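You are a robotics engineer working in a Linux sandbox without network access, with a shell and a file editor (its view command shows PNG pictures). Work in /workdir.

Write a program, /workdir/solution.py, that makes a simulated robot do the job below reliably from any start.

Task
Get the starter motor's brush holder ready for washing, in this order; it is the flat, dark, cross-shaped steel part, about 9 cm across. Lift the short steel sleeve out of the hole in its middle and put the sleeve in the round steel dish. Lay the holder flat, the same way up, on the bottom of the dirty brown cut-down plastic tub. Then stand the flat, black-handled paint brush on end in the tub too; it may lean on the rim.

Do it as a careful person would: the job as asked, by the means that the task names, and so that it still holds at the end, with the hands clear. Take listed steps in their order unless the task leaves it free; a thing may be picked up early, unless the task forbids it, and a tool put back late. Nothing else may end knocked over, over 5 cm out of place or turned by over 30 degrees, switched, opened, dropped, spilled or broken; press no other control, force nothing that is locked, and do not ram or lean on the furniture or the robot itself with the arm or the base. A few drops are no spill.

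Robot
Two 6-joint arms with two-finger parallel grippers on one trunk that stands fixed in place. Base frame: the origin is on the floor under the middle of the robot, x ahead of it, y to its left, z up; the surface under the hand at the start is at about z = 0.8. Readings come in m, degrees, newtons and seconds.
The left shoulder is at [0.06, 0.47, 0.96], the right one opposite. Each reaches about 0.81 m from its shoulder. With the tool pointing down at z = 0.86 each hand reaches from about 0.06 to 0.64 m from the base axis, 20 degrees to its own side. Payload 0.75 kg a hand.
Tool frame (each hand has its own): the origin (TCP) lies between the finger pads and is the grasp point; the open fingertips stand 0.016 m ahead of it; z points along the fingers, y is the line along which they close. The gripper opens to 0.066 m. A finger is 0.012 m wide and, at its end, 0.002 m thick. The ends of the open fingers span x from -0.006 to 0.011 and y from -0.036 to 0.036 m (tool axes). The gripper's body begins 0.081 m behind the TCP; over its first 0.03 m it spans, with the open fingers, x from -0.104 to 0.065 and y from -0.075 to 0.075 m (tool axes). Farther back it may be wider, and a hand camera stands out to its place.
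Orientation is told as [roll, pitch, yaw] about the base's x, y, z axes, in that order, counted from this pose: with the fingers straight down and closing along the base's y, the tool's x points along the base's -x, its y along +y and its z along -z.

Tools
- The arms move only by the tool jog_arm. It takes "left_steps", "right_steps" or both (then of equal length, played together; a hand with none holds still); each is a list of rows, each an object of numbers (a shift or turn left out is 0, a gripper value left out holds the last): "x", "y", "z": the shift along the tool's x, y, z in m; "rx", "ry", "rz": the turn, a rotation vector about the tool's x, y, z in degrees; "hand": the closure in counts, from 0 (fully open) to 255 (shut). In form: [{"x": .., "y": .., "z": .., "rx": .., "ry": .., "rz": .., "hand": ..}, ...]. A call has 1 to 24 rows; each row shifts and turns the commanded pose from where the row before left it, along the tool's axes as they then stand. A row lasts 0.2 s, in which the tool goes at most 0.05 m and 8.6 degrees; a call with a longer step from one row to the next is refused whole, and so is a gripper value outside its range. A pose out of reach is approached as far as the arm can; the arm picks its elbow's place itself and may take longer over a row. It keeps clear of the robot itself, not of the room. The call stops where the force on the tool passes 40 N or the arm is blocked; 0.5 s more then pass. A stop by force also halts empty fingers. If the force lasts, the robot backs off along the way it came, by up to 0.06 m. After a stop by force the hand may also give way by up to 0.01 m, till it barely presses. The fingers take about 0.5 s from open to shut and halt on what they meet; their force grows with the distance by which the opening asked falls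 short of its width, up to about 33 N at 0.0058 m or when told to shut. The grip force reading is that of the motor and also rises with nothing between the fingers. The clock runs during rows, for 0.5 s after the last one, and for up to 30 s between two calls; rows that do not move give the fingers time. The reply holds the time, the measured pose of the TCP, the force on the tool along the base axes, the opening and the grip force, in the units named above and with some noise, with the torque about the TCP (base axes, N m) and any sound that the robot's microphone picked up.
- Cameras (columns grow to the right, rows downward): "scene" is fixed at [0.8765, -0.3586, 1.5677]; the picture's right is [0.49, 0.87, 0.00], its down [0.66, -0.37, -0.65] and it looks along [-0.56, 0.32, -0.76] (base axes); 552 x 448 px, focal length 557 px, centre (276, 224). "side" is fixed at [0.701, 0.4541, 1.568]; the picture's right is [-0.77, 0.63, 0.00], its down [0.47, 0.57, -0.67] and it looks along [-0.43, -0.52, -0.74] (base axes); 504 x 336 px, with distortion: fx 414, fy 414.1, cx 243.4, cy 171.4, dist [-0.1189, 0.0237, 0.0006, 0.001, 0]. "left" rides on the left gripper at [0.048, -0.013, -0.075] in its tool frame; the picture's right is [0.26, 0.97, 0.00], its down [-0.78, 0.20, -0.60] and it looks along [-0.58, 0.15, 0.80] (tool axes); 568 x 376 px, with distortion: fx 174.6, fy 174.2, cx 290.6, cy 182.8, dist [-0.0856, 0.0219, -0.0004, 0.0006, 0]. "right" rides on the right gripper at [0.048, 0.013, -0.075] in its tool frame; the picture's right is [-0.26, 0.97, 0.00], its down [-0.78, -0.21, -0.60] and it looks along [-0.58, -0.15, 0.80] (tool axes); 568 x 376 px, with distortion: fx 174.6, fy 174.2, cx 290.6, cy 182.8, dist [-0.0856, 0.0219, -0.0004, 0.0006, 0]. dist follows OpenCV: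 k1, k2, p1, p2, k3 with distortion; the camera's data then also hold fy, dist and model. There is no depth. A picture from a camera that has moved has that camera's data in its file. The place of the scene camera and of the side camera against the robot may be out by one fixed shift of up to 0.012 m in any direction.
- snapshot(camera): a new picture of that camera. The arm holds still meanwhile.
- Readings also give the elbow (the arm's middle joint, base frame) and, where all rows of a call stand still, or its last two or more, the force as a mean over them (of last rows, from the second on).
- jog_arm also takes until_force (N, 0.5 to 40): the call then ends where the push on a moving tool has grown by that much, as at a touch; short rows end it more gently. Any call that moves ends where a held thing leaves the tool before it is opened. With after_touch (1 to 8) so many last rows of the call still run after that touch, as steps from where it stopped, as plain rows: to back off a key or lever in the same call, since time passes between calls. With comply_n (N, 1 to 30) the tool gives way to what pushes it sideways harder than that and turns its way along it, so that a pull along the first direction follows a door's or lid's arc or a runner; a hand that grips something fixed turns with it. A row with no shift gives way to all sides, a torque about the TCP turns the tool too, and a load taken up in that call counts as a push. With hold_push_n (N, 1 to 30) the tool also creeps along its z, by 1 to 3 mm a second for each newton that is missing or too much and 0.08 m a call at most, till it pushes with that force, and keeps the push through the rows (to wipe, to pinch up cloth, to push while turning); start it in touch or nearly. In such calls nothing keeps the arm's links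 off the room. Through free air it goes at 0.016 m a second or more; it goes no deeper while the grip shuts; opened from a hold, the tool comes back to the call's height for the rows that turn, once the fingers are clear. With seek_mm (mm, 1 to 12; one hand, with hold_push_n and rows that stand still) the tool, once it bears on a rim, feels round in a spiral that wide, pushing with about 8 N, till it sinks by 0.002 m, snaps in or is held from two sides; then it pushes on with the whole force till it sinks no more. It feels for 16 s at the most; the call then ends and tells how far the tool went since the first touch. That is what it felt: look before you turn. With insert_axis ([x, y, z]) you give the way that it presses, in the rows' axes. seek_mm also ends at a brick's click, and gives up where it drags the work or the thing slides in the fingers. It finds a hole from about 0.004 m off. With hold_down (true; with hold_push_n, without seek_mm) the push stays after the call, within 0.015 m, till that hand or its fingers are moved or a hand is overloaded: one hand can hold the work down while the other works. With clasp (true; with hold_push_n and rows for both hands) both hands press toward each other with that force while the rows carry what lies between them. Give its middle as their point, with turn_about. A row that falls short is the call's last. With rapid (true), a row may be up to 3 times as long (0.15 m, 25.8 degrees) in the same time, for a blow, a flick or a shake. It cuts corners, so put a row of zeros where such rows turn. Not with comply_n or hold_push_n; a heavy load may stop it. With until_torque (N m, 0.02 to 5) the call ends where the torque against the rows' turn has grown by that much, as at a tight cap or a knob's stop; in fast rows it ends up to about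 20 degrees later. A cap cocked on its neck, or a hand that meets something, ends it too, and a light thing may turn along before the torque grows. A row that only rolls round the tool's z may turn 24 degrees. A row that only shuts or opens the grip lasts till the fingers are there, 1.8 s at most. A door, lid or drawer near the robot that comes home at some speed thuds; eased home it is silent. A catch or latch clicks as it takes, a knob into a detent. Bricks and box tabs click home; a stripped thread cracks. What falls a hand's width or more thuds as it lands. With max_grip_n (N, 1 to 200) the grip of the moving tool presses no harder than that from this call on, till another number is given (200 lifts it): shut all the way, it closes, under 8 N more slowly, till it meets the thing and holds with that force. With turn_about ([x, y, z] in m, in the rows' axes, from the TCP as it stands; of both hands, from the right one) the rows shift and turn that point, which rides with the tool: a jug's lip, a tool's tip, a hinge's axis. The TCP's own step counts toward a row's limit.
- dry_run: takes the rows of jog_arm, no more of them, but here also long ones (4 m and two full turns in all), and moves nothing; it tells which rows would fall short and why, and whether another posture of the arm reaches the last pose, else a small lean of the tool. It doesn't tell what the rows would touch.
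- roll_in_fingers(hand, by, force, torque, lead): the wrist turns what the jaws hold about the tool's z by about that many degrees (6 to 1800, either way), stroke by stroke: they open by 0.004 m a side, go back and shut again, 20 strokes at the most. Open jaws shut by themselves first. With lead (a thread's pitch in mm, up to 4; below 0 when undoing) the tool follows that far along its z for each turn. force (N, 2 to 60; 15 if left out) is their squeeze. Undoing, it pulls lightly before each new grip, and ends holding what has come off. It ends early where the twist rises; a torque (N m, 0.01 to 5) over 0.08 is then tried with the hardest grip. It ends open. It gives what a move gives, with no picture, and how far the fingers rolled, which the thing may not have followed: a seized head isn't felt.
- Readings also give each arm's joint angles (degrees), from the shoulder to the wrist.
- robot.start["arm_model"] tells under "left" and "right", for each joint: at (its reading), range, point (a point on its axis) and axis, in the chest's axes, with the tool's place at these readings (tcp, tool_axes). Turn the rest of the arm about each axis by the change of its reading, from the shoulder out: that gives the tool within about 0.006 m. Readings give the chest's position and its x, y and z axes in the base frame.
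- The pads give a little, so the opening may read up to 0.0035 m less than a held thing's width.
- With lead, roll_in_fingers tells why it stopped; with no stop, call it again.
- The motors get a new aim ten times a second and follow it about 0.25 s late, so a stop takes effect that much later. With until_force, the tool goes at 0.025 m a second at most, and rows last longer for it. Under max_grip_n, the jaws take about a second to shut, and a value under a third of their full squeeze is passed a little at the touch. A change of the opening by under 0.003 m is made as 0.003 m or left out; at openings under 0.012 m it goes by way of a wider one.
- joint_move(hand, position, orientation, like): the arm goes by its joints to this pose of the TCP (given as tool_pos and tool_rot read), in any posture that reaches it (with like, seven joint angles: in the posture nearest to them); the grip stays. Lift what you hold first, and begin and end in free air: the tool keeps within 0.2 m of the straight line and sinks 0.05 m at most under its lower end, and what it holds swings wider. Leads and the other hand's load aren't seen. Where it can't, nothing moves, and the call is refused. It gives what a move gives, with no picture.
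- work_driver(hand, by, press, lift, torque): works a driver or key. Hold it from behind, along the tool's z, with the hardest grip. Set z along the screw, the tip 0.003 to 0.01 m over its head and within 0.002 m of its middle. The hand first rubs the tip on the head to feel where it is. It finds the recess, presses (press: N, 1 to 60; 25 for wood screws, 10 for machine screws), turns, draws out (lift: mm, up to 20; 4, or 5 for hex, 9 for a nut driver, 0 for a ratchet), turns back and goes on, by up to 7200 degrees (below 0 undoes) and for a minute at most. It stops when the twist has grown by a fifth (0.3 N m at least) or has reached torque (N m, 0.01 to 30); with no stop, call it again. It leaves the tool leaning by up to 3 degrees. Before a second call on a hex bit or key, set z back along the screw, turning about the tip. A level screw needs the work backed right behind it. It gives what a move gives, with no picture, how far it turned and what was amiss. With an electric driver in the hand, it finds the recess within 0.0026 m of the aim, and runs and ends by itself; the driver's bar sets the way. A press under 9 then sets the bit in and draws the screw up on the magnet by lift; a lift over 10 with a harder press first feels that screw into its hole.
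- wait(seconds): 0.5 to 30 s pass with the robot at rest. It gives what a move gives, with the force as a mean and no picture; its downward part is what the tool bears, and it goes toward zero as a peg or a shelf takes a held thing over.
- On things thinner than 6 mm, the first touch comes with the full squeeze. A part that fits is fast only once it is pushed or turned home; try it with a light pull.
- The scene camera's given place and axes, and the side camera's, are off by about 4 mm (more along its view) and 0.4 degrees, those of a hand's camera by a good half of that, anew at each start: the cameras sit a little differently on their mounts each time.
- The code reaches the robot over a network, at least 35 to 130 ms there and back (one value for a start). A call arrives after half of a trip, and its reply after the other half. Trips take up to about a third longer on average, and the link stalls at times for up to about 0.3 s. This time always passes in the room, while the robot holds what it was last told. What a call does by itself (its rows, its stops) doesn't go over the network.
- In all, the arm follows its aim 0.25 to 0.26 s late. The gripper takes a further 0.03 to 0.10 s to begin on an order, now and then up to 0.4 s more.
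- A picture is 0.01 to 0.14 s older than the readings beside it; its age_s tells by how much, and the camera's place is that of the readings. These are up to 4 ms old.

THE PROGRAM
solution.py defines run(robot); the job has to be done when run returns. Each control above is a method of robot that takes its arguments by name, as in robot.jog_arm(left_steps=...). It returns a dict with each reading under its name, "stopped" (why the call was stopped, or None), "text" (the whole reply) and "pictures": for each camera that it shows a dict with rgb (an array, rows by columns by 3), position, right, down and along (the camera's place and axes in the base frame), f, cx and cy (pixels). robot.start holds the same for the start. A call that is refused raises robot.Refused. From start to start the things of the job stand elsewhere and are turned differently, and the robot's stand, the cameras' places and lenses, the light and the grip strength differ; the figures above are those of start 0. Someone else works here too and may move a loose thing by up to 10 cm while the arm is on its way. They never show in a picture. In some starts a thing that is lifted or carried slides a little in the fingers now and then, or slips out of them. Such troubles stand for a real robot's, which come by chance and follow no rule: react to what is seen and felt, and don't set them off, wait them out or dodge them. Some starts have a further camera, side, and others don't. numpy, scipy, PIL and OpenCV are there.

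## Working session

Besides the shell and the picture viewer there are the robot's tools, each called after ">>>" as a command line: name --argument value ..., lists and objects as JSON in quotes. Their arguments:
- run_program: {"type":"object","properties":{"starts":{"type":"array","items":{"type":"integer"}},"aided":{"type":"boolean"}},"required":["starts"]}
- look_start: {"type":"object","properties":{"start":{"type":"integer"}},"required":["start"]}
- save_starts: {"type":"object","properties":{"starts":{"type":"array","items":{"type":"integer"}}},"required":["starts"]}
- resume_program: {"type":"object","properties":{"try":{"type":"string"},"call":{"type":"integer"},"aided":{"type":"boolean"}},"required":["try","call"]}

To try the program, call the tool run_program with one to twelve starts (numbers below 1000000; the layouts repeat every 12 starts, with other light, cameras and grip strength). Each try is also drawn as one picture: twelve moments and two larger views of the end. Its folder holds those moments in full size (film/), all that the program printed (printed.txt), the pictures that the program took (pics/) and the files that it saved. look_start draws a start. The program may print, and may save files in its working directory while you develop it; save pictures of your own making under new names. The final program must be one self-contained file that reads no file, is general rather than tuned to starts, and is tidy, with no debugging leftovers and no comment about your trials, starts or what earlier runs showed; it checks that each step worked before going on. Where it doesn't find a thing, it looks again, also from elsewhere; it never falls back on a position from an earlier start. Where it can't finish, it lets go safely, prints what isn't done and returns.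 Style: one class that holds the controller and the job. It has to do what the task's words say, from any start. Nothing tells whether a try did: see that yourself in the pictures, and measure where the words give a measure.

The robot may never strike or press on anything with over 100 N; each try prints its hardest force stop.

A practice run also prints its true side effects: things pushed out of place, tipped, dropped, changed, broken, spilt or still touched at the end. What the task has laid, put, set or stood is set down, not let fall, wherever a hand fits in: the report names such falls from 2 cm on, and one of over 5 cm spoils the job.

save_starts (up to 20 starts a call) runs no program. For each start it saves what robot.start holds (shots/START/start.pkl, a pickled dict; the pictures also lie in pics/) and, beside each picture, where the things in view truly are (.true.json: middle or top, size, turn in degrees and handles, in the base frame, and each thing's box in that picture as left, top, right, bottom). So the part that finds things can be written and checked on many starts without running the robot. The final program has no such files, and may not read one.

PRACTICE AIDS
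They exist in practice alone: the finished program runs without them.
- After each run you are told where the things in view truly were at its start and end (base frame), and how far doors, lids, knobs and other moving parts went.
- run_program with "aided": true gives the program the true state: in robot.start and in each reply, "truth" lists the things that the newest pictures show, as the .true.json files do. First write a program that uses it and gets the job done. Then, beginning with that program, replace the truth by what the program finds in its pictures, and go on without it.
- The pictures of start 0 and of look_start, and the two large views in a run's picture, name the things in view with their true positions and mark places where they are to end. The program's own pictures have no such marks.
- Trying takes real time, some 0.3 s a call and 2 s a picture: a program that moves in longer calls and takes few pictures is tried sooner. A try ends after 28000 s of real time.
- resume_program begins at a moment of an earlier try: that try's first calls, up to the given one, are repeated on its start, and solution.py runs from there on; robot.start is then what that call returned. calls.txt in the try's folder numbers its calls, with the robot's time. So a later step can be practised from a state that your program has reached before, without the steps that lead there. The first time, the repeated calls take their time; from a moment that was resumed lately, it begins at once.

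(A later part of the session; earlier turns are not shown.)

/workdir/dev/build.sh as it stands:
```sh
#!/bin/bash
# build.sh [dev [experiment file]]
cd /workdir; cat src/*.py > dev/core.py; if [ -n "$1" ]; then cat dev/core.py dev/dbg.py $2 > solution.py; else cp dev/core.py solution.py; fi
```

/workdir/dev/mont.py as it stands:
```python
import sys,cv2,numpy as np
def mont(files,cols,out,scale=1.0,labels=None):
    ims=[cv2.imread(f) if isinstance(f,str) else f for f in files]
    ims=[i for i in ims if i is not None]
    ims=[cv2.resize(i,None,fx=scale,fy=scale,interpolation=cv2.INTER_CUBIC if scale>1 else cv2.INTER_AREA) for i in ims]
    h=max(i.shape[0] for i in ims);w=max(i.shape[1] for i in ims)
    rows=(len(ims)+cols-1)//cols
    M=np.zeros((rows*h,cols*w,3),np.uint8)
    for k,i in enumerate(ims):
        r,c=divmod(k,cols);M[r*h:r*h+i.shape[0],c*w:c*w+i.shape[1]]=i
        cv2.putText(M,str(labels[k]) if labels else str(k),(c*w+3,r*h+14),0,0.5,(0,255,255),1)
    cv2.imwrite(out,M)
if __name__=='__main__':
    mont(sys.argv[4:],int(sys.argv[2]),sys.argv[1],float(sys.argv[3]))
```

```bash
cd /workdir && sed -n 140,260p src/00_head.py; cat src/10_init.py; cat src/40_plan.py
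```

```text
# The upturned holder on the end of one arm, so far past upright that it tips over onto its plate.
TIPPING = shift(-HOLDER.outer) @ turn("y", 110) @ shift(-HOLDER.outer, 0, -HOLDER.height)

# Points that enclose each thing.
OUTLINES = {
    "sleeve": grid((-0.015, 0.015), (-0.015, 0.015), (0, SLEEVE.height)),
    "holder": grid((-0.037, 0, 0.037), (-0.037, 0, 0.037), 0),
    "upturned holder": grid((-0.037, 0, 0.037), (-0.037, 0, 0.037), (0, HOLDER.height)),
    "brush": grid(np.linspace(-0.0985, 0.0985, 12), (-0.021, 0.021), 0.0065),
    "tub": ring(TUB.radius, TUB.height, 16)[:, :3],
    "dish": ring(DISH.radius, DISH.height, 16)[:, :3],
}


# A step puts the thing name into the cup goal: by one of its grasps, along one of its ways, which place follows.
# It is checked from an outlook (height of the point looked at, elevation, distance) by find and is_right.
Step = namedtuple("Step", "name goal grasps ways place outlook find is_right")


class Setback(Exception):
    """An attempt at a step went wrong, and another may be made."""


class WashJob:
    """Controls both arms and does the job."""

    def __init__(self, robot):
        self.robot = robot
        self.reading = robot.start
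        self.shapes = self.make_shapes()
        self.arms = {name: self.make_arm(name) for name in SIDE}
        self.cameras = list(robot.start["pictures"])
        self.places = {}        # the pose in which each thing was last seen
        self.lost = {"dish", "tub", "holder", "brush"}      # the things that have to be looked for
        self.bench = []         # points at which things were seen to lie on the bench
        self.load = None        # what a hand holds, and how
        self.inside = {}        # the pose of each thing that was seen in a cup, seen from that cup

    # ---------------------------------------------------------------- planning

    def hand_points(self, arm):
        """Points on the half open fingers, on their rail and on the two camera housings."""
        sections = [self.finger_corners(0.04, s) for s in (-1, 1)]
        fingers = [np.linspace(corners[:-1], corners[1:], 5).reshape(-1, 3) for corners in sections]
        plates = [grid(np.linspace(*xs, 6), np.linspace(*ys, count), -back) for xs, ys, count, back in (
            ((-0.0335, 0.0205), (-0.075, 0.075), 16, 0.092),
            ((0.0385, 0.0605), (0.002 * arm.side, 0.024 * arm.side), 3, 0.088),
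            ((-0.1135, -0.0535), (-0.023, 0.023), 6, 0.124))]
        return np.vstack(fingers + plates)

    def cups(self):
        return [(self.places[name], cup) for name, cup in CUPS.items() if name in self.places]

    def resting(self, name):
        """A thing's pose, made level unless it leans."""
        place = self.places[name]
        return place if slope(place) > LEANING else level(place)

    def headroom(self, arm, pose):
        """How far a hand and its load are over the least height at which they may travel."""
        points, laden = arm.points, self.load and self.load.arm is arm
        if laden:
            points = np.vstack([points, apply(self.load.pose, OUTLINES[self.load.name])])
        points = apply(pose, points)
        ground = np.full(len(points), 0.04)
        for place, cup in self.cups():
            beside = np.hypot(*(points - place[:3, 3])[:, :2].T) - cup.radius - 0.035
            if cup is TUB:
                beside = np.minimum(beside, place[0, 3] + cup.radius - points[:, 0])    # unknown things lie behind it
            rim = cup.height + (max(place[2, 3] - TABLE, 0) if laden else 0)
            ground = np.maximum(ground, rim + 0.024 - np.maximum(beside, 0))
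        if "brush" in self.places and not self.load:
            tip = apply(self.places["brush"], (-BRUSH.length / 2, 0, 0))
            beside = np.hypot(*(points - tip)[:, :2].T) - 0.04
            ground = np.maximum(ground, tip[2] - TABLE + 0.024 - 3 * np.maximum(beside, 0))
        return (points[:, 2] - TABLE - ground).min()

    def clearance(self, arm, pose):
        """The least distance of a hand from the walls of the tub and the dish, and of its body from the table."""
        points = apply(pose, arm.points) - [0, 0, TABLE]
        gaps = [points[arm.points[:, 2] < -0.08, 2].min()]
        for place, cup in self.cups():
            beside = np.hypot(*(points - place[:3, 3])[:, :2].T) - cup.radius
            gaps.append(np.hypot(beside, np.maximum(points[:, 2] - cup.height, 0)).min())
        return min(gaps)

    def strain(self, arm, poses, tight=False):
        """How hard a series of hand poses is: near 0 if easy, and over 1 if it asks too much of the
        arm's reach or joints or, unless it is meant to be tight, leaves too little room. Turning
        the joints far counts too, as that changes the error of their readings."""
        joints = np.array([self.inverse(arm, pose) for pose in poses])
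        slack = np.minimum(joints - arm.limits[:, 0], arm.limits[:, 1] - joints)[:, [0, 1, 3, 4, 5]].min()
        room = 1 if tight else min(self.clearance(arm, pose) for pose in poses)
        parts = [(max(self.stretch(arm, pose) for pose in poses) - 0.53) / (STRETCH + 0.004 - 0.53),
                 (30 - slack) / 24, (30 - joints[:, 4].min()) / 22, (0.025 - room) / 0.02]
        return (np.maximum(parts, 0) ** 4).sum() + (np.ptp(joints, axis=0).max() / 120) ** 2

    def best_way(self, arm, step, grasp):
        """The easiest way to put a thing in its place from this grasp, and its strain."""
        goal = level(self.places[step.goal])

        def cost(bother, way):
            poses = [goal @ pose @ grasp.pose for pose in way]
            twist = self.inverse(arm, poses[0])[5] - self.joints(arm)[5] if self.load else 0
            return bother + self.strain(arm, poses, tight=step.name == "holder") + (twist / 400) ** 2

        return min(((cost(bother, way), way) for bother, way in step.ways(grasp)),
                   key=lambda option: option[0], default=(np.inf, None))

    def prospects(self, step):
        """Each arm and grasp, the present one too, with how much harder it makes the placing than the best of them."""
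        choices = list(product(self.arms.values(), step.grasps()))
        if self.load:
            choices.append((self.load.arm, self.load.grasp))
        options = [(arm, grasp, self.best_way(arm, step, grasp)[0]) for arm, grasp in choices]
        least = min(strain for _, _, strain in options)
        if least > HOPELESS:
            raise Setback(f"neither hand can get at the {step.goal}")
        return [(arm, grasp, strain - least) for arm, grasp, strain in options]

    def best_grasp(self, place, prospects):
        """The cost, arm, side of the thing and grasp that suit both pick and place, or else the pick."""
        options = []
        for arm, grasp, onward in prospects:
            for side in grasp.sides:
                strain = self.strain(arm, [place @ turn("z", side) @ pose for pose in grasp.stages + [grasp.pose]])
                cost = strain + grasp.bother + min(onward, DETOUR) + DETOUR * (strain > BEARABLE)
                options.append((cost, arm, side, grasp))
        return min(options, key=lambda option: option[0])

    def free_spots(self, name):
        """Poses between the places where things were seen to lie, each with a cost for being crowded."""
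        others = np.vstack([apply(place, OUTLINES[other]) for other, place in self.places.items() if other != name])
        points = {tuple(np.round((share * first + (1 - share) * second) / 0.03) * 0.03)
                  for first in self.bench for second in self.bench for share in (0.25, 0.5)}
        spots = [shift(*point, TABLE) @ turn("z", yaw) for point in sorted(points) for yaw in range(0, 360, 30)]
        rooms = [distance.cdist(apply(spot, OUTLINES[name])[:, :2], others[:, :2]).min() for spot in spots]
        return [((max(0.06 - room, 0) / 0.015) ** 2, spot) for room, spot in zip(rooms, spots) if room > 0.03]

    def lookouts(self, point, elevation, span):
        """The free arms' poses from which their cameras have a point in plain view, easiest first,
        each with the bearing of the camera from the point."""
        options = []
        for arm in self.arms.values():
            if self.load and self.load.arm is arm:
                continue
            for azimuth in range(0, 360, 30):
                for roll in range(0, 360, 45):
                    pose = shift(*point) @ turn("zy", azimuth, -90 - elevation) @ shift(z=-span) \
                        @ turn("zx", roll, -18) @ np.linalg.inv(arm.mount)
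                    strain = self.strain(arm, [pose])
                    if strain < 1 and self.headroom(arm, pose) > 0:
                        travel = np.abs(self.inverse(arm, pose) - self.joints(arm)).max()
                        options.append((strain + travel / 100 + arm.parked, arm, azimuth, pose))
        return [option[1:] for option in sorted(options, key=lambda option: option[0])]
```

```bash
cd /workdir && cat dev/dbg.py; cat src/30_vision.py
```

```text
np.set_printoptions(precision=1,suppress=True,linewidth=200)
import time as _time,pickle as _pickle
NM={'holder':'brush holder','tub':'cut-down tub','dish':'steel parts dish','brush':'paint brush','sleeve':'keeper sleeve'}
def fmt(p): return f"{(p[:3,3]*1e3).round(1)} yaw {bearing(p[:2,0]):.1f} slope {slope(p):.1f}"
def log(*a):
    with open('log.txt','a') as f: print(*a,file=f)
class Spy:
    def __init__(s,r): s.r=r;s.start=r.start;s.Refused=r.Refused;s.n=0;s.TR={};s.t=0;s.see(r.start)
    def see(s,rep):
        s.t=rep.get('time',s.t)
        for t in rep.get('truth',[]):
            k={v:k for k,v in NM.items()}.get(t['name'])
            if not k: continue
            o=s.TR.get(k)
            if o is None or np.abs(np.subtract(o['centre'],t['centre'])).max()>.0015 or abs(o['tilt']-t['tilt'])>1 or abs(wrap(o['yaw']-t['yaw']))>3:
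                s.TR[k]=t;log(f"         TRUE {k} {t['centre']} yaw {t['yaw']} tilt {t['tilt']} z {t.get('foot_top_z')}")
    def __getattr__(s,n):
        def call(**k):
            rep=getattr(s.r,n)(**k);s.n+=1;s.see(rep);return rep
        return call
class Dev(WashJob):
    VIEWS=[]
    def rep(s,arm,goal,tag):
        h=s.hand(arm);r=s.reading
        log(f"{s.robot.n:3d} {tag:8s} {arm.name[0]} t{r['time']:.0f} at {(h[:3,3]*1e3).round(0)} err {(h[:3,3]-goal[:3,3])*1e3} {between(goal,h)[3:]} q {s.joints(arm).round(0)} F {r[arm.name+'_contact_force']} w {s.width(arm)} {r['stopped'] or ''}")
    def straight(s,arm,goal,*a,**k):
        try: super().straight(arm,goal,*a,**k)
        finally: s.rep(arm,goal,'straight')
    def swing(s,arm,goal,*a,**k):
        try: super().swing(arm,goal,*a,**k)
        finally: s.rep(arm,goal,'swing')
    def fingers(s,arm,opening,*a,**k):
        h=s.hand(arm)
        try: super().fingers(arm,opening,*a,**k)
        finally: s.rep(arm,h,f'grip {opening:.3f}')
    def look(s,camera):
        v=super().look(camera);log(f"{s.robot.n:3d} look {camera}");v.call=s.robot.n;v.camera=camera
        s.VIEWS.append({k:x for k,x in vars(v).items() if k not in('image','free')}|dict(width=s.width(s.arms[camera]) if camera in SIDE else None,places=dict(s.places),load=s.load and (s.load.name,s.load.arm.name,s.load.pose),truth=dict(s.robot.TR)))
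        _pickle.dump(s.VIEWS,open('views.pkl','wb'));return v
    def find(s,view,name,plane,reach,*a,**k):
        t=_time.time();F=super().find(view,name,plane,reach,*a,**k)
        log(f"      find {name} r{reach if not np.ndim(reach) else 'all'} "+(f"{F[0].quality:.2f} {fmt(F[0].pose)} next {[round(f.quality,2) for f in F[1:] if apart(f.pose,F[0].pose)>.01][:2]}" if F else 'none')+f" {_time.time()-t:.1f}s");return F
    def pick(s,name,P):
        m=s.mark(name);c,arm,side,g=s.best_grasp(s.resting(m),P);b=s.resting(m)@turn('z',side)
        log(f"PLAN {name} {arm.name} side {side} tilt {180-slope(g.pose):.0f} flip {int(g.pose[0,0]>0)} pick {s.strain(arm,[b@p for p in g.stages+[g.pose]]):.2f} place {min(o for a,h,o in P if a is arm and h is g):.2f}");super().pick(name,P)
    DR=[]
    def drive(s,arm,path,opening=None,touching=False,**k):
        b=s.joints(arm);super().drive(arm,path,opening,touching,**k)
        s.DR.append(dict(arm=arm.name,call=s.robot.n,before=b,path=np.array(path),aim=arm.aim.copy(),after=s.joints(arm),touching=touching,load=s.load and s.load.name,F=s.reading[arm.name+'_contact_force']));_pickle.dump(s.DR,open('drives.pkl','wb'))
    def find_standing(s,v,n,place,cup):
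        F=super().find_standing(v,n,place,cup);f=max(F,key=lambda f:f.quality,default=None)
        if f: p=np.linalg.inv(place)@f.pose;log('   STANDING',f"lean {np.degrees(np.arccos(-p[2,0])):.1f} q {f.quality:.2f} centre {apply(p,(0,0,.0065))*1e3}")
        return F
    def is_placed(s,step,arm=None):
        r=super().is_placed(step,arm);log('   PLACED',step.name,r);return r
    def note(s,arm):
        T=s.robot.TR;M=np.linalg.inv(s.places['tub'])@s.hand(arm)@s.load.pose;foot=apply(M,(.0985,0,.0065));c=apply(M,(0,0,.0065));t=''
        if 'brush' in T: t=f"| centre err {1e3*(c-np.array(T['brush']['centre'])+[*T['tub']['centre'][:2],TABLE])} lean err {slope(M)-T['brush']['tilt']:.1f}"
        log('   NOTE foot r %.1f z %.1f az %.0f lean %.1f'%(1e3*np.hypot(*foot[:2]),1e3*foot[2]-4,bearing(foot),slope(M)-90),t)
    def track(s,arm,name):
        super().track(arm,name)
        if s.load and s.load.name=='brush': s.note(arm)
    def carry(s,pose,pace=None,**k):
        super().carry(pose,pace,**k)
        if s.load.name=='brush' and pace==.003: s.note(s.load.arm)
    def tub_around(s,brush):
        r=super().tub_around(brush)
        if 'brush' in s.robot.TR:
            tub=r
            T=s.robot.TR;b=T['brush'];g=between(tub,s.hand(s.load.arm))[:3];y=np.radians(b['yaw']);h=abs(np.cos(np.radians(b['tilt'])))
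            top=np.array([-np.cos(y)*h,-np.sin(y)*h,np.sqrt(1-h*h)]);c=np.array(b['centre'])-[*T['tub']['centre'][:2],TABLE];tg=c+.04*top;f=c-.0985*top;u=tg[:2]/np.hypot(*tg[:2])
            a=between(brush,tub@shift(z=TUB.height))[1];ta=-(c-.025*top)[:2]@brush[:2,1]
            log(f"   GRIP {'ok' if r is not s.places['tub'] else 'LOST'} seen {1e3*np.hypot(*g[:2]):.0f}/{1e3*g[2]:.0f}a{1e3*a:.0f} true {1e3*np.hypot(*tg[:2]):.0f}/{1e3*tg[2]:.0f}a{1e3*ta:.0f} L{np.degrees(np.arcsin(top[:2]@u)):.0f} f{1e3*f[:2]@u:.0f} z{1e3*(b['foot_top_z'][0]-.804):.0f} t{T['tub']['tilt']}")
        return r
    def attempt(s,step):
        log('ATTEMPT',step.name)
        try: super().attempt(step)
        except Setback as e: log('SETBACK',e);raise
    def calibrate(s,arm,p):
        super().calibrate(arm,p);log('cal',arm.name,between(arm.given_mount,arm.mount)*[1e3,1e3,1e3,1,1,1])
def run(robot):
    s=Dev(Spy(robot));s.work();s.look('scene')
_cs=WashJob.check_seat
def _check_seat(s,view):
    try: _cs(s,view)
    finally: log('   SEAT tilt %.0f'%s.load.grasp.tilt,(between(s.load.first_grasp.pose,s.load.grasp.pose)*[1e3,1e3,1e3,1,1,1]))
Dev.check_seat=_check_seat
    # ---------------------------------------------------------------- vision

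    @staticmethod
    def make_shapes():
        """The edges of each thing; its origin lies in the middle of what it stands on."""
        side, end, top = HOLDER.half - HOLDER.wall / 2, HOLDER.outer - HOLDER.wall / 2, HOLDER.height
        box = np.vstack([line((0.018, y, top), (end - 0.002, y, top), 8, HOLDER.wall) for y in (-side, side)]
                        + [line((end, 0.002 - side, top), (end, side - 0.002, top), 6, HOLDER.wall)])
        plate = ring(HOLDER.plate, top, 48)
        underside = [ring(HOLDER.hole, top, 36), plate[np.abs(plate[:, :2]).min(1) > HOLDER.half + 0.002]]
        tab = np.vstack([line((HOLDER.plate, y, top), (end, y, top), 2) for y in (-HOLDER.half, HOLDER.half)]
                        + [line((HOLDER.outer, -0.006, top), (HOLDER.outer, 0.006, top), 4)])
        outline = [((-0.098, 0.0058), (-0.089, 0.007), 3), ((-0.084, 0.0073), (-0.028, 0.0058), 14),
                   ((-0.024, 0.0069), (0, 0.0185), 8), ((0.005, 0.0197), (0.012, 0.02), 3),
                   ((0.017, 0.021), (0.0515, 0.021), 10)]
        brush = [line((a[0], s * a[1], 0.011), (b[0], s * b[1], 0.011), count)
                 for a, b, count in outline for s in (-1, 1)]
        brush += [line((x, -half, 0.011), (x, half, 0.011), count)
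                  for x, half, count in ((-0.0998, 0.003, 3), (0.0151, 0.018, 10), (0.0535, 0.018, 6))]
        return {
            "holder": np.vstack([placed(turn("z", angle), box) for angle in (0, 90, 180, 270)]),
            "upturned holder": np.vstack(underside + [placed(turn("z", angle), tab) for angle in (0, 90, 180, 270)]),
            "sleeve": ring(SLEEVE.radius - SLEEVE.wall / 2, SLEEVE.height, 36, SLEEVE.wall),
            "tub": ring(TUB.radius, TUB.height, 90, 0.0016),
            "dish": np.vstack([ring(DISH.radius, DISH.height, 70), ring(DISH.floor_radius, DISH.floor, 50)]),
            "brush": np.vstack(brush),
        }

    @staticmethod
    def finger_edges(opening):
        """The edges of both fingers that their own camera sees."""
        edges = []
        for s in (-1, 1):
            def inner(x, lean, back):
                return x + lean * back, s * (opening / 2 + 0.1033 * back), -back

            def outer(back):
                return 0.0048 + 0.205 * back, s * (opening / 2 + 0.0024 + 0.429 * back), -back

            edges += [line(inner(-0.005, -0.363, 0.003), inner(-0.005, -0.363, 0.06), 20),
                      line(inner(-0.003, 0, 0), inner(0.003, 0, 0), 5),
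                      line(inner(0.005, 0.193, 0.008), inner(0.005, 0.193, 0.045), 12),
                      line(outer(0.003), outer(0.036), 14),
                      line(inner(0.0052, -0.367, 0.026), inner(0.0052, -0.367, 0.057), 10),
                      line(inner(-0.0047, 0.195, 0.026), inner(-0.0047, 0.195, 0.047), 10)]
        return np.vstack(edges)

    @staticmethod
    def finger_corners(opening, s):
        """Sections of one finger from its tip to its root, four corners each."""
        sections = ((0, -0.005, 0.005, 0.0024), (0.05, -0.0235, 0.015, 0.024), (0.058, -0.026, 0.0235, 0.027),
                    (0.064, -0.028, 0.026, 0.028), (0.072, -0.029, 0.024, 0.028), (0.09, -0.023, 0.019, 0.028))
        return np.array([[(x, s * (opening / 2 + y), -back) for x in (rear, front) for y in (0.1033 * back, thick)]
                         for back, rear, front, thick in sections])

    @staticmethod
    def camera_pose(picture):
        pose = shift(*picture["position"])
        axes = np.array([picture[key] for key in ("right", "down", "along")], float).T
        pose[:3, :3] = Rotation.from_matrix(axes).as_matrix()
        return pose

    def make_view(self, camera, picture):
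        """A picture with its camera's pose and lens, and a mask of what the fingers leave free."""
        rgb = np.asarray(picture["rgb"], np.float32)
        view = SimpleNamespace(
            pose=self.camera_pose(picture), image=np.sqrt(rgb + 4), free=np.ones(rgb.shape[:2], np.uint8),
            focal=np.array([picture["f"], picture.get("fy", picture["f"])]),
            centre=np.array([picture["cx"], picture["cy"]]) - 0.5,
            lens=np.array(picture.get("dist", np.zeros(5)), float), hand=None)
        if camera in SIDE:
            arm = self.arms[camera]
            view.hand = view.pose @ np.linalg.inv(arm.given_mount)
            view.pose = view.hand @ arm.mount
            for s in (-1, 1):
                corners = self.finger_corners(self.width(arm), s)
                for near, far in zip(corners, corners[1:]):
                    self.hide(view, apply(view.hand, np.linspace(near, far, 6).reshape(-1, 3)))
            view.free[-len(rgb) // 4:] = 0
        view.free[[0, -1]] = view.free[:, [0, -1]] = 0
        view.free = cv2.erode(view.free, np.ones((5, 5), np.uint8))
        return view

    def hide(self, view, points):
        """Mask what lies behind the hull of these points."""
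        pixels, ahead = self.project(view, points)
        if ahead.sum() > 2:
            cv2.fillConvexPoly(view.free, cv2.convexHull(pixels[ahead].round().astype(np.int32)), 0)

    def look(self, camera):
        return self.make_view(camera, self.call(self.robot.snapshot, camera=camera)["pictures"][camera])

    @staticmethod
    def project(view, points):
        """The pixels of points, and which of the points lie within the lens's field."""
        local = (points - view.pose[:3, 3]) @ view.pose[:3, :3]
        ahead = local[..., 2] > np.hypot(local[..., 0], local[..., 1]) / 3
        x, y = (np.where(ahead, local[..., i] / np.maximum(local[..., 2], 1e-6), 3) for i in (0, 1))
        k1, k2, p1, p2, k3 = view.lens
        r = x * x + y * y
        gain = 1 + r * (k1 + r * (k2 + r * k3))
        bent = np.stack([x * gain + 2 * p1 * x * y + p2 * (r + 2 * x * x),
                         y * gain + 2 * p2 * x * y + p1 * (r + 2 * y * y)], -1)
        return bent * view.focal + view.centre, ahead

    @staticmethod
    def sample(image, pixels, method=cv2.INTER_LINEAR):
        pixels = pixels.astype(np.float32)
        return cv2.remap(image, pixels[..., 0], pixels[..., 1], method)

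    def shown(self, view, points):
        """Which points lie in the unmasked part of a view."""
        pixels, ahead = self.project(view, points)
        return ahead & (self.sample(view.free, pixels[None], cv2.INTER_NEAREST)[0] > 0)

    def grain(self, view, cells):
        """How the picture's edges run at each of a grid of points: the cosine and the sine of twice
        their direction, which fade where there is no clear edge, and whether the point is seen."""
        pixels, ahead = self.project(view, cells)
        free = cv2.erode(self.sample(view.free, pixels, cv2.INTER_NEAREST) * ahead, np.ones((3, 3), np.uint8))
        if not free[:, 1:].any():
            return np.zeros((3, *free.shape), np.float32)
        zoom = np.median(np.linalg.norm(np.diff(pixels, axis=1), axis=-1)[free[:, 1:] > 0])
        flat = self.sample(cv2.GaussianBlur(view.image, (0, 0), max(0.5, 0.5 * zoom)), pixels)
        gx, gy = cv2.Scharr(flat, -1, 1, 0), cv2.Scharr(flat, -1, 0, 1)
        xx, yy, xy = (cv2.GaussianBlur(part.sum(-1), (0, 0), 0.9) for part in (gx * gx, gy * gy, gx * gy))
        weight = free / (xx + yy + 3 * np.median((xx + yy)[free > 0]) + 1e-6)
        return np.stack([(yy - xx) * weight, -2 * xy * weight, free]).astype(np.float32)

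    def search(self, view, edges, plane, area, yaws, cell, keep=3, cover=0.7):
        """The poses on a plane at which a shape's edges run most like those in the picture.
        The score falls where less of the shape is seen than the share cover."""
        margin = int(np.hypot(edges[:, 0], edges[:, 1]).max() / cell) + 2
        xs, ys = (np.arange(low - margin * cell, high + margin * cell, cell) for low, high in (area[:2], area[2:]))
        grains = {z: self.grain(view, apply(plane, np.stack(np.broadcast_arrays(xs[None], ys[:, None], z), -1)))
                  for z in set(edges[:, 2])}
        rows, columns = len(ys) - 2 * margin, len(xs) - 2 * margin
        best, best_yaw = np.zeros((rows, columns), np.float32), np.zeros((rows, columns))
        for yaw in yaws:
            total, count = np.zeros((2, rows, columns), np.float32)
            for (x, y, _, dx, dy, _, _), z in zip(placed(turn("z", yaw), edges), edges[:, 2]):
                row, column = margin + int(round(y / cell)), margin + int(round(x / cell))
                part = grains[z][:, row:row + rows, column:column + columns]
                total += part[0] * np.float32(dx * dx - dy * dy) + part[1] * np.float32(2 * dx * dy)
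                count += part[2]
            score = total / np.maximum(count, cover * len(edges))
            best_yaw[score > best] = yaw
            best = np.maximum(best, score)
        peaks = np.argwhere((best == ndimage.maximum_filter(best, 9)) & (best > 0))
        peaks = sorted(map(tuple, peaks), key=lambda peak: -best[peak])[:keep]
        return [(float(best[r, c]), plane @ shift(xs[margin + c], ys[margin + r]) @ turn("z", best_yaw[r, c]))
                for r, c in peaks]

    def match(self, view, edges, span):
        """For each edge sample: where it should be seen, its normal there, how far along that
        normal the picture's strongest such edge lies within span pixels, and its strength."""
        pixels = self.project(view, edges[:, :3])[0]
        along = self.project(view, edges[:, :3] + 1e-4 * edges[:, 3:6])[0] - pixels
        along /= np.linalg.norm(along, axis=1, keepdims=True) + 1e-12
        normal = along[:, ::-1] * [1, -1]
        thickness = view.focal[0] * edges[:, 6] / np.linalg.norm(edges[:, :3] - view.pose[:3, 3], axis=1)
        gap = np.where(edges[:, 6] > 0, np.maximum(1.6, 0.6 * thickness + 0.9), 0.8)[:, None]
        offsets = np.arange(-span, span + 0.01, 0.25)

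        def profile(extra):
            points = pixels[:, None] + normal[:, None] * (offsets + extra)[..., None]
            return np.mean([self.sample(view.image, points + k * along[:, None], cv2.INTER_CUBIC)
                            for k in (-1.5, 0, 1.5)], axis=0)

        low, middle, high = profile(-gap), profile(0 * gap), profile(gap)
        strip = (middle - (low + high) / 2 - 0.25 * np.abs(high - low)).mean(-1)
        step = np.sqrt(((high - low) ** 2).mean(-1))
        response = ndimage.gaussian_filter1d(np.where(edges[:, 6:] > 0, strip, step), 2, axis=1)
        index = (response * (1 - 0.4 * (offsets / span) ** 2)).argmax(1)
        return pixels, normal, offsets[index], response[np.arange(len(edges)), index]

    def refine(self, view, edges, pose, sigma, rest=None, cover=0.7):
        """Fit a shape's pose to a picture. sigma tells how far each of its six freedoms may
        plausibly lie from the pose rest. Gives the pose and the share of edges that were found."""
        rest = pose if rest is None else rest
        sigma = np.array(sigma, float)
        probes = np.diag([1e-4] * 3 + [0.05] * 3)
        for span in (4, 3, 2, 2, 1.5):
            seen = edges[self.shown(view, apply(pose, edges[:, :3]))]
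            if len(seen) < 0.35 * cover * len(edges):
                return pose, 0.0
            pixels, normal, offset, strength = self.match(view, placed(pose, seen), span)
            slopes = np.array([((self.project(view, apply(pose @ nudge(probe), seen[:, :3]))[0] - pixels) * normal)
                               .sum(1) / probe.sum() for probe in probes]).T * sigma
            trust = np.clip(strength / (np.median(strength) + 1e-6), 0.01, 1) * min(1, 40 / len(seen))
            away, step = between(rest, pose) / sigma, np.zeros(6)
            for scale in (span, span / 2, 0.6, 0.5, 0.5):
                weights = trust / (0.16 * (1 + ((offset - slopes @ step) / scale) ** 2))
                step = np.linalg.solve(slopes.T * weights @ slopes + np.eye(6), slopes.T * weights @ offset - away)
            pose = pose @ nudge(step * sigma)
        offset = self.match(view, placed(pose, seen), 4)[2]
        return pose, float((np.abs(offset) <= 1).sum() / max(len(seen), 0.85 * cover * len(edges)))

    def calibrate(self, arm, picture):
        """Find where the hand's camera sits from how it sees its own open fingers."""
        edges = self.finger_edges(self.width(arm))
        view = self.make_view(arm.name, picture)
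        view.free[:] = 1
        starts = grid((-0.003, 0, 0.003), (-0.003, 0, 0.003), (-0.005, 0, 0.005))
        pose, share = max((self.refine(view, edges, view.hand @ shift(*start), [0.004] * 3 + [0.3] * 3, rest=view.hand)
                           for start in starts), key=lambda fit: fit[1])
        if share > 0.6:
            arm.mount = np.linalg.inv(pose) @ view.pose
```

```bash
cd /workdir && cat src/20_arm.py; dev/build.sh dev
```

```text
    # ---------------------------------------------------------------- arms

    def call(self, control, **arguments):
        try:
            return control(**arguments)
        except self.robot.Refused as refusal:
            raise Setback(f"a call was refused: {refusal}") from refusal

    def make_arm(self, name):
        """An arm's measures and limits, the aim of its joints and the mount of its camera."""
        start = self.robot.start
        model = start["arm_model"][name]
        shoulder, elbow, wrist = (np.array(model["point"][i]) for i in (1, 3, 5))
        upper = np.linalg.norm(elbow - shoulder)
        arm = SimpleNamespace(
            name=name, side=SIDE[name], shoulder=shoulder + start["chest position"], upper=upper,
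            crank=np.degrees(np.arccos((elbow - shoulder)[2] / upper)) - model["at"][1],
            fore=np.linalg.norm(wrist - elbow),
            to_tips=TIPS + [0, 0, np.linalg.norm(model["tcp"] - wrist)],
            limits=np.array(model["range"])[JOINTS], lag=LAG.copy(), parked=False)
        arm.aim = self.joints(arm)
        arm.given_mount = np.linalg.inv(self.hand(arm)) @ self.camera_pose(start["pictures"][name])
        arm.mount = arm.given_mount.copy()
        arm.points = self.hand_points(arm)
        return arm

    def hand(self, arm):
        """The hand's pose as it is read."""
        roll, pitch, yaw = self.reading[f"{arm.name}_tool_rot"]
        return shift(*self.reading[f"{arm.name}_tool_pos"]) @ turn("zyx", yaw, pitch, roll) \
            @ turn("y", 180) @ shift(*TIPS)

    def joints(self, arm):
        return np.array(self.reading[f"{arm.name}_joint angles"], float)[JOINTS]

    def width(self, arm):
        return self.reading[f"{arm.name}_width"]

    @staticmethod
    def forward(arm, q):
        """The hand pose for these joint angles."""
        waist = shift(*arm.shoulder) @ turn("z", arm.side * q[0])
        elbow = waist @ turn("y", q[1] + arm.crank) @ shift(z=arm.upper) @ turn("y", q[2] - arm.crank)
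        return elbow @ shift(z=arm.fore) @ turn("zyz", arm.side * q[3], q[4], arm.side * q[5]) \
            @ shift(*arm.to_tips)

    @staticmethod
    def inverse(arm, pose):
        """The joint angles for a hand pose, elbow up; beyond its reach the arm is stretched."""
        wrist = apply(pose, -arm.to_tips) - arm.shoulder
        cosine = (wrist @ wrist - arm.upper ** 2 - arm.fore ** 2) / (2 * arm.upper * arm.fore)
        bend = np.arccos(np.clip(cosine, -1, 1))
        upper = np.arctan2(np.hypot(*wrist[:2]), wrist[2]) \
            - np.arctan2(arm.fore * np.sin(bend), arm.upper + arm.fore * np.cos(bend))
        upper, bend = np.degrees([upper, bend])
        rest = turn("zy", bearing(wrist), upper + bend).T @ pose
        return np.array([arm.side * bearing(wrist), upper - arm.crank, bend + arm.crank,
                         arm.side * bearing(rest[:2, 2]), slope(rest),
                         arm.side * bearing([-rest[2, 0], rest[2, 1]])])

    @staticmethod
    def stretch(arm, pose):
        """How far the wrist is from the shoulder at a hand pose."""
        return np.linalg.norm(apply(pose, -arm.to_tips) - arm.shoulder)

    def within_reach(self, arm, pose):
        """The pose, leaned about the finger tips as far as the arm needs to get there."""
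        for _ in range(50):
            if self.stretch(arm, pose) <= STRETCH:
                break
            axis = np.cross(arm.to_tips, apply(np.linalg.inv(pose), arm.shoulder))
            pose = pose @ nudge(np.r_[0, 0, 0, -0.5 * axis / np.linalg.norm(axis)])
        return pose

    def drive(self, arm, path, opening=None, touching=False, **options):
        """Lead the joints along a path, each aimed ahead by what its friction holds it back."""
        before = self.joints(arm)
        path = np.unwrap(np.vstack([before, path]), period=360, axis=0)
        path = np.clip(path, arm.limits[:, 0] + 1, arm.limits[:, 1] - 1)
        way, aims = np.zeros(6), []
        for index in range(1, len(path)):
            ahead = path[min(index + 1, len(path) - 1)] - path[index - 1]
            way = np.where(np.abs(ahead) > 0.06, np.sign(ahead), way)
            wrist = apply(self.forward(arm, path[index]), -arm.to_tips) - arm.shoulder
            lags = arm.lag + SAG * np.hypot(*wrist[:2])
            lag = lags.mean(0) + way * (lags[0] - lags[1]) / 2
            aims += [path[index] - lag] if aims else [before - lag, path[index] - lag]
        self.send(arm, aims + aims[-1:], opening, **options)
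        if not touching and arm.aim[2] > 40:        # a nearly straight arm tells little about its friction
            after = self.joints(arm)
            moved = ((after - before) * way > 0.15) & (np.abs(after - path[-1]) < 2)
            arm.lag += 0.3 * (after - arm.aim - lags) * (moved & (way == [[1], [-1]]))
            arm.lag = np.clip(arm.lag, LAG - 0.8, LAG + 0.8)

    def send(self, arm, aims, opening=None, **options):
        """Turn joint aims into rows of jog_arm and play them."""
        rows, last = [], self.forward(arm, arm.aim) @ shift(*-TIPS)
        for aim in aims:
            goal = self.forward(arm, aim) @ shift(*-TIPS)
            step = between(last, goal)
            count = int(max(np.linalg.norm(step[:3]) / 0.048, np.linalg.norm(step[3:]) / 8.4)) + 1
            for left in range(count, 0, -1):
                step = between(last, goal) / left
                rows.append(dict(zip(("x", "y", "z", "rx", "ry", "rz"), map(float, step))))
                last = last @ nudge(step)
        if opening is not None:
            rows[0]["hand"] = float(np.clip(255 * (1 - opening / OPEN), 0, 255))
        arm.aim, arm.parked = np.array(aims[-1]), False
        for first in range(0, len(rows), 24):
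            self.reading = self.call(self.robot.jog_arm, **{f"{arm.name}_steps": rows[first:first + 24]}, **options)
            if self.reading["stopped"]:
                arm.aim = self.joints(arm)
                raise Setback(f"the {arm.name} arm was stopped: {self.reading['stopped']}")

    def fingers(self, arm, opening, **options):
        """Stop pressing on whatever the hand touches, then move the fingers."""
        self.drive(arm, [self.joints(arm)], touching=True)
        self.send(arm, [arm.aim] * 7, opening, **options)

    def straight(self, arm, goal, pace=0.02, **options):
        """Move the hand along a straight line, by pace in each row."""
        start = self.forward(arm, self.joints(arm))
        step = between(start, self.within_reach(arm, goal))
        count = int(max(np.linalg.norm(step[:3]) / pace, np.linalg.norm(step[3:]) / 5)) + 1
        path = [self.inverse(arm, start @ nudge(step * k / count)) for k in range(1, count + 1)]
        self.drive(arm, path, **options)

    def swing(self, arm, goal, pace=0.03, **options):
        """Move the hand with all joints turning evenly, raised wherever it would pass too low."""
        start, end = self.joints(arm), self.inverse(arm, self.within_reach(arm, goal))
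        poses = [self.forward(arm, q) for q in np.linspace(start, end, 7)]
        steps = np.array([between(a, b) for a, b in zip(poses, poses[1:])])
        count = int(6 * max(np.linalg.norm(steps[:, :3], axis=1).max() / pace,
                            np.linalg.norm(steps[:, 3:], axis=1).max() / 7.5)) + 1
        path = np.linspace(start, end, count + 1)
        for q in path[:-1]:
            for _ in range(40):
                if self.headroom(arm, self.forward(arm, q)) >= 0:
                    break
                q[1] -= 0.4
        self.drive(arm, path, **options)

    def rise(self, arm):
        """Lift the hand straight up till it is free to swing."""
        for _ in range(3):
            hand = self.hand(arm)
            lack = -self.headroom(arm, hand)
            if lack > 0.003:
                self.straight(arm, shift(z=lack + 0.004) @ hand, pace=0.01, touching=True)

    def park(self, arm):
        """Take a hand out of the way of the other one and of the fixed cameras."""
        if not arm.parked:
            self.swing(arm, shift(0.28, -0.40 * arm.side, 1.03) @ turn("z", 15 * arm.side) @ pointing(0), pace=0.04)
            arm.parked = True

    def bring(self, arm, goal, **options):
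        """Swing one hand to a pose, with the other one out of its way."""
        for other in self.arms.values():
            if other is not arm:
                self.park(other)
        self.swing(arm, goal, **options)
```

>>> run_program --starts '[172]' --aided true

```text
start 172: the program ran to its end; ended at 158 s after 87 calls; force stops 0; side effects: none; picture: runs/052_start172/film.png
truly, at the start (base frame, m): keeper sleeve middle [0.41, 0.0, 0.809], turned -90.0 degrees; dish top [0.383, 0.245, 0.814], turned 50.0 degrees; brush holder middle [0.41, 0.0, 0.806], turned -90.0 degrees; wash tub top [0.55, 0.02, 0.804], turned -90.0 degrees; paint brush middle [0.496, -0.145, 0.806], turned -24.0 degrees; cut-down tub middle [0.55, 0.02, 0.837], turned -90.0 degrees; steel parts dish middle [0.383, 0.245, 0.821], turned 50.0 degrees
truly, at the end (base frame, m): keeper sleeve middle [0.385, 0.24, 0.823], turned -57.0 degrees; dish top [0.383, 0.245, 0.814], turned 50.0 degrees; brush holder middle [0.564, 0.009, 0.81], turned -113.0 degrees; wash tub top [0.55, 0.011, 0.804], turned -85.0 degrees; paint brush middle [0.505, -0.012, 0.9], turned 22.0 degrees; cut-down tub middle [0.55, 0.011, 0.837], turned -85.0 degrees; steel parts dish middle [0.383, 0.245, 0.821], turned 50.0 degrees
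truly, parts that move: centre plate turns from 0 (shut) to 360 (open) degrees: 0 at the start, 0 to 0 on the way, 0 at the end; shift fork turns from 0 (shut) to 22 (open) degrees: -0 at the start, -0 to -0 on the way, -0 at the end; drive pinion slides from 0 (shut) to 15 (open) mm: -0 at the start, -0 to -0 on the way, -0 at the end; tester switch turns from -18 (shut) to 18 (open) degrees: -17.9 at the start, -17.9 to -17.9 on the way, -17.9 at the end; spring coil slides from 0 (shut) to 5 (open) mm: 0 at the start, 0 to 0 on the way, 0 at the end
Setback: the holder has been moved.
```

```bash
cd /workdir && cat dev/base.py | head -40; cat runs/051_start172/pics/094_right.json; ls shots | head -80 | tr '\n' ' '; cat dev/rv.py | head -50
```

```text
import numpy as np, pickle, time
from scipy.spatial.transform import Rotation as Rot
DOWN=np.diag([-1.,1,-1])
def rpy2R(r): return Rot.from_euler('xyz',r,degrees=True).as_matrix()@DOWN
def R2rpy(R): return Rot.from_matrix(R@DOWN).as_euler('xyz',degrees=True)
def toolR(heading,tilt,flip=False):
    R=Rot.from_euler('z',heading,degrees=True).as_matrix()@Rot.from_euler('y',-tilt,degrees=True).as_matrix()@DOWN
    return R@np.diag([-1.,-1,1]) if flip else R
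class X:
    def __init__(s,robot):
        s.r=robot; s.last=robot.start; s.log=[]
        s.cmd={h:s.pose(h) for h in('left','right')}
        s.keep('start',robot.start)
    def keep(s,tag,rep):
        s.log.append((tag,{k:v for k,v in rep.items()},dict(s.cmd)))
    def dump(s): pickle.dump(s.log,open('log.pkl','wb'))
    def pose(s,h): return np.array(s.last[h+'_tool_pos']),rpy2R(s.last[h+'_tool_rot'])
    def rows(s,h,p,R,step=0.03,ang=7):
        p0,R0=s.cmd[h]; rv=Rot.from_matrix(R0.T@R).as_rotvec(degrees=True)
        n=int(max(1,np.ceil(np.linalg.norm(p-p0)/step),np.ceil(np.linalg.norm(rv)/ang)))
        out=[];Rk=R0
        for k in range(n):
            d=Rk.T@(p-p0)/n
            out.append(dict(x=d[0],y=d[1],z=d[2],rx=rv[0]/n,ry=rv[1]/n,rz=rv[2]/n))
            Rk=Rk@Rot.from_rotvec(rv/n,degrees=True).as_matrix()
        return [{k:float(v) for k,v in r.items()} for r in out]
    def go(s,h,p,R,hand=None,tag='go',step=0.03,**kw):
        p=np.array(p,float);rows=s.rows(h,p,R,step)
        if hand is not None: rows[0]['hand']=hand
        s.cmd[h]=(p,R)
        for i in range(0,len(rows),24):
            s.last=s.r.jog_arm(**{h+'_steps':rows[i:i+24]},**kw)
        s.keep(tag,s.last); s.show(h,tag)
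        return s.last
    def show(s,h,tag):
        p,R=s.cmd[h];q,Q=s.pose(h)
        print(tag,h,'t',s.last['time'],'pos',q,'err mm',np.round((q-p)*1e3,1),'rot err',np.round(Rot.from_matrix(Q@R.T).as_rotvec(degrees=True),1),'F',s.last[h+'_contact_force'],'w',s.last[h+'_width'],s.last[h+'_finger_force'],s.last['stopped'] or '')
    def snap(s,*cams,tag='snap'):
        for c in cams:
            rep=s.r.snapshot(camera=c); s.keep(tag+':'+c,rep)
{"position": [0.4356, -0.0252, 0.949], "right": [-0.375, 0.9062, 0.1955], "down": [-0.1573, -0.2699, 0.9499], "along": [0.9136, 0.3256, 0.2438], "f": 174.6, "cx": 290.6, "cy": 182.8, "fy": 174.2, "dist": [-0.0856, 0.0219, -0.0004, 0.0006, 0], "model": "radial", "age_s": 0.051}0 1 10 101 11 119 12 125 13 131 14 140 144 15 16 17 18 19 2 3 4 5 6 7 8 9 """load the views of a run"""
import sys,pickle,glob,json;sys.path.insert(0,'/workdir/dev')
from core import *
from mont import mont
np.set_printoptions(precision=1,suppress=True,linewidth=200)
def job(s=0): return WashJob(SimpleNamespace(start=pickle.load(open(f'/workdir/shots/{s}/start.pkl','rb'))))
def views(run,j=None):
    j=j or job();V=pickle.load(open(f'/workdir/runs/{run}/views.pkl','rb'))
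    F=[f for f in sorted(glob.glob(f'/workdir/runs/{run}/pics/*.png')) if not f.split('/')[-1].startswith('000')]
    out=[]
    for d,f in zip(V,F):
        assert f.endswith(d['camera']+'.png'),(f,d['camera'])
        v=SimpleNamespace(**d);v.file=f;v.bgr=cv2.imread(f);rgb=v.bgr[...,::-1].astype(np.float32);v.image=np.sqrt(rgb+4)
        v.free=np.ones(rgb.shape[:2],np.uint8)
        if v.hand is not None:
            for s in (-1, 1):
                corners = j.finger_corners(v.width, s)
                for near, far in zip(corners, corners[1:]):
                    points = np.linspace(near, far, 6).reshape(-1, 3)
                    pixels, ahead = j.project(v, apply(v.hand, points))
                    if ahead.sum() > 2: cv2.fillConvexPoly(v.free, cv2.convexHull(pixels[ahead].round().astype(np.int32)), 0)
            v.free[-len(rgb) // 4:] = 0
        v.free[[0, -1]] = v.free[:, [0, -1]] = 0
        v.free = cv2.erode(v.free, np.ones((5, 5), np.uint8));out.append(v)
        if v.load and v.hand is not None and v.camera==v.load[1]: j.hide(v,apply(v.hand@v.load[2],OUTLINES[v.load[0]]))
    return out
def draw(j,v,items,zoom=3,pad=30,gamma=.7):
    """items: (pose, edges)"""
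    im=(255*(v.bgr/255.)**gamma).astype(np.uint8);im=cv2.resize(im,None,fx=zoom,fy=zoom,interpolation=cv2.INTER_CUBIC);U=[]
    for k,(p,e) in enumerate(items):
        u,a=j.project(v,apply(p,e[:,:3]));u=u[a];U.append(u)
        for x in u: cv2.circle(im,tuple(np.round(x*zoom+(zoom-1)/2).astype(int)),1,[(0,255,0),(0,0,255),(255,255,0)][k%3],-1)
    U=np.vstack(U);lo=np.maximum(U.min(0)-pad,0).astype(int)*zoom;hi=(U.max(0)+pad).astype(int)*zoom
    return im[lo[1]:hi[1],lo[0]:hi[0]]
if __name__=='__main__':
    ims=[];L=[]
    for a in sys.argv[3:]:
        run,calls=a.split(':')
        V=views(run)
        for c in calls.split(','):
            for v in V:
                if v.call==int(c): ims.append(v.bgr);L.append(f'{run} {c}')
    mont(ims,int(sys.argv[1]),'/tmp/m.png',float(sys.argv[2]),L)
```

>>> save_starts --starts '[172]'

```text
shots/172: start.pkl, pics/000_scene.true.json, pics/000_right.true.json, pics/000_left.true.json, pics/000_side.true.json
```

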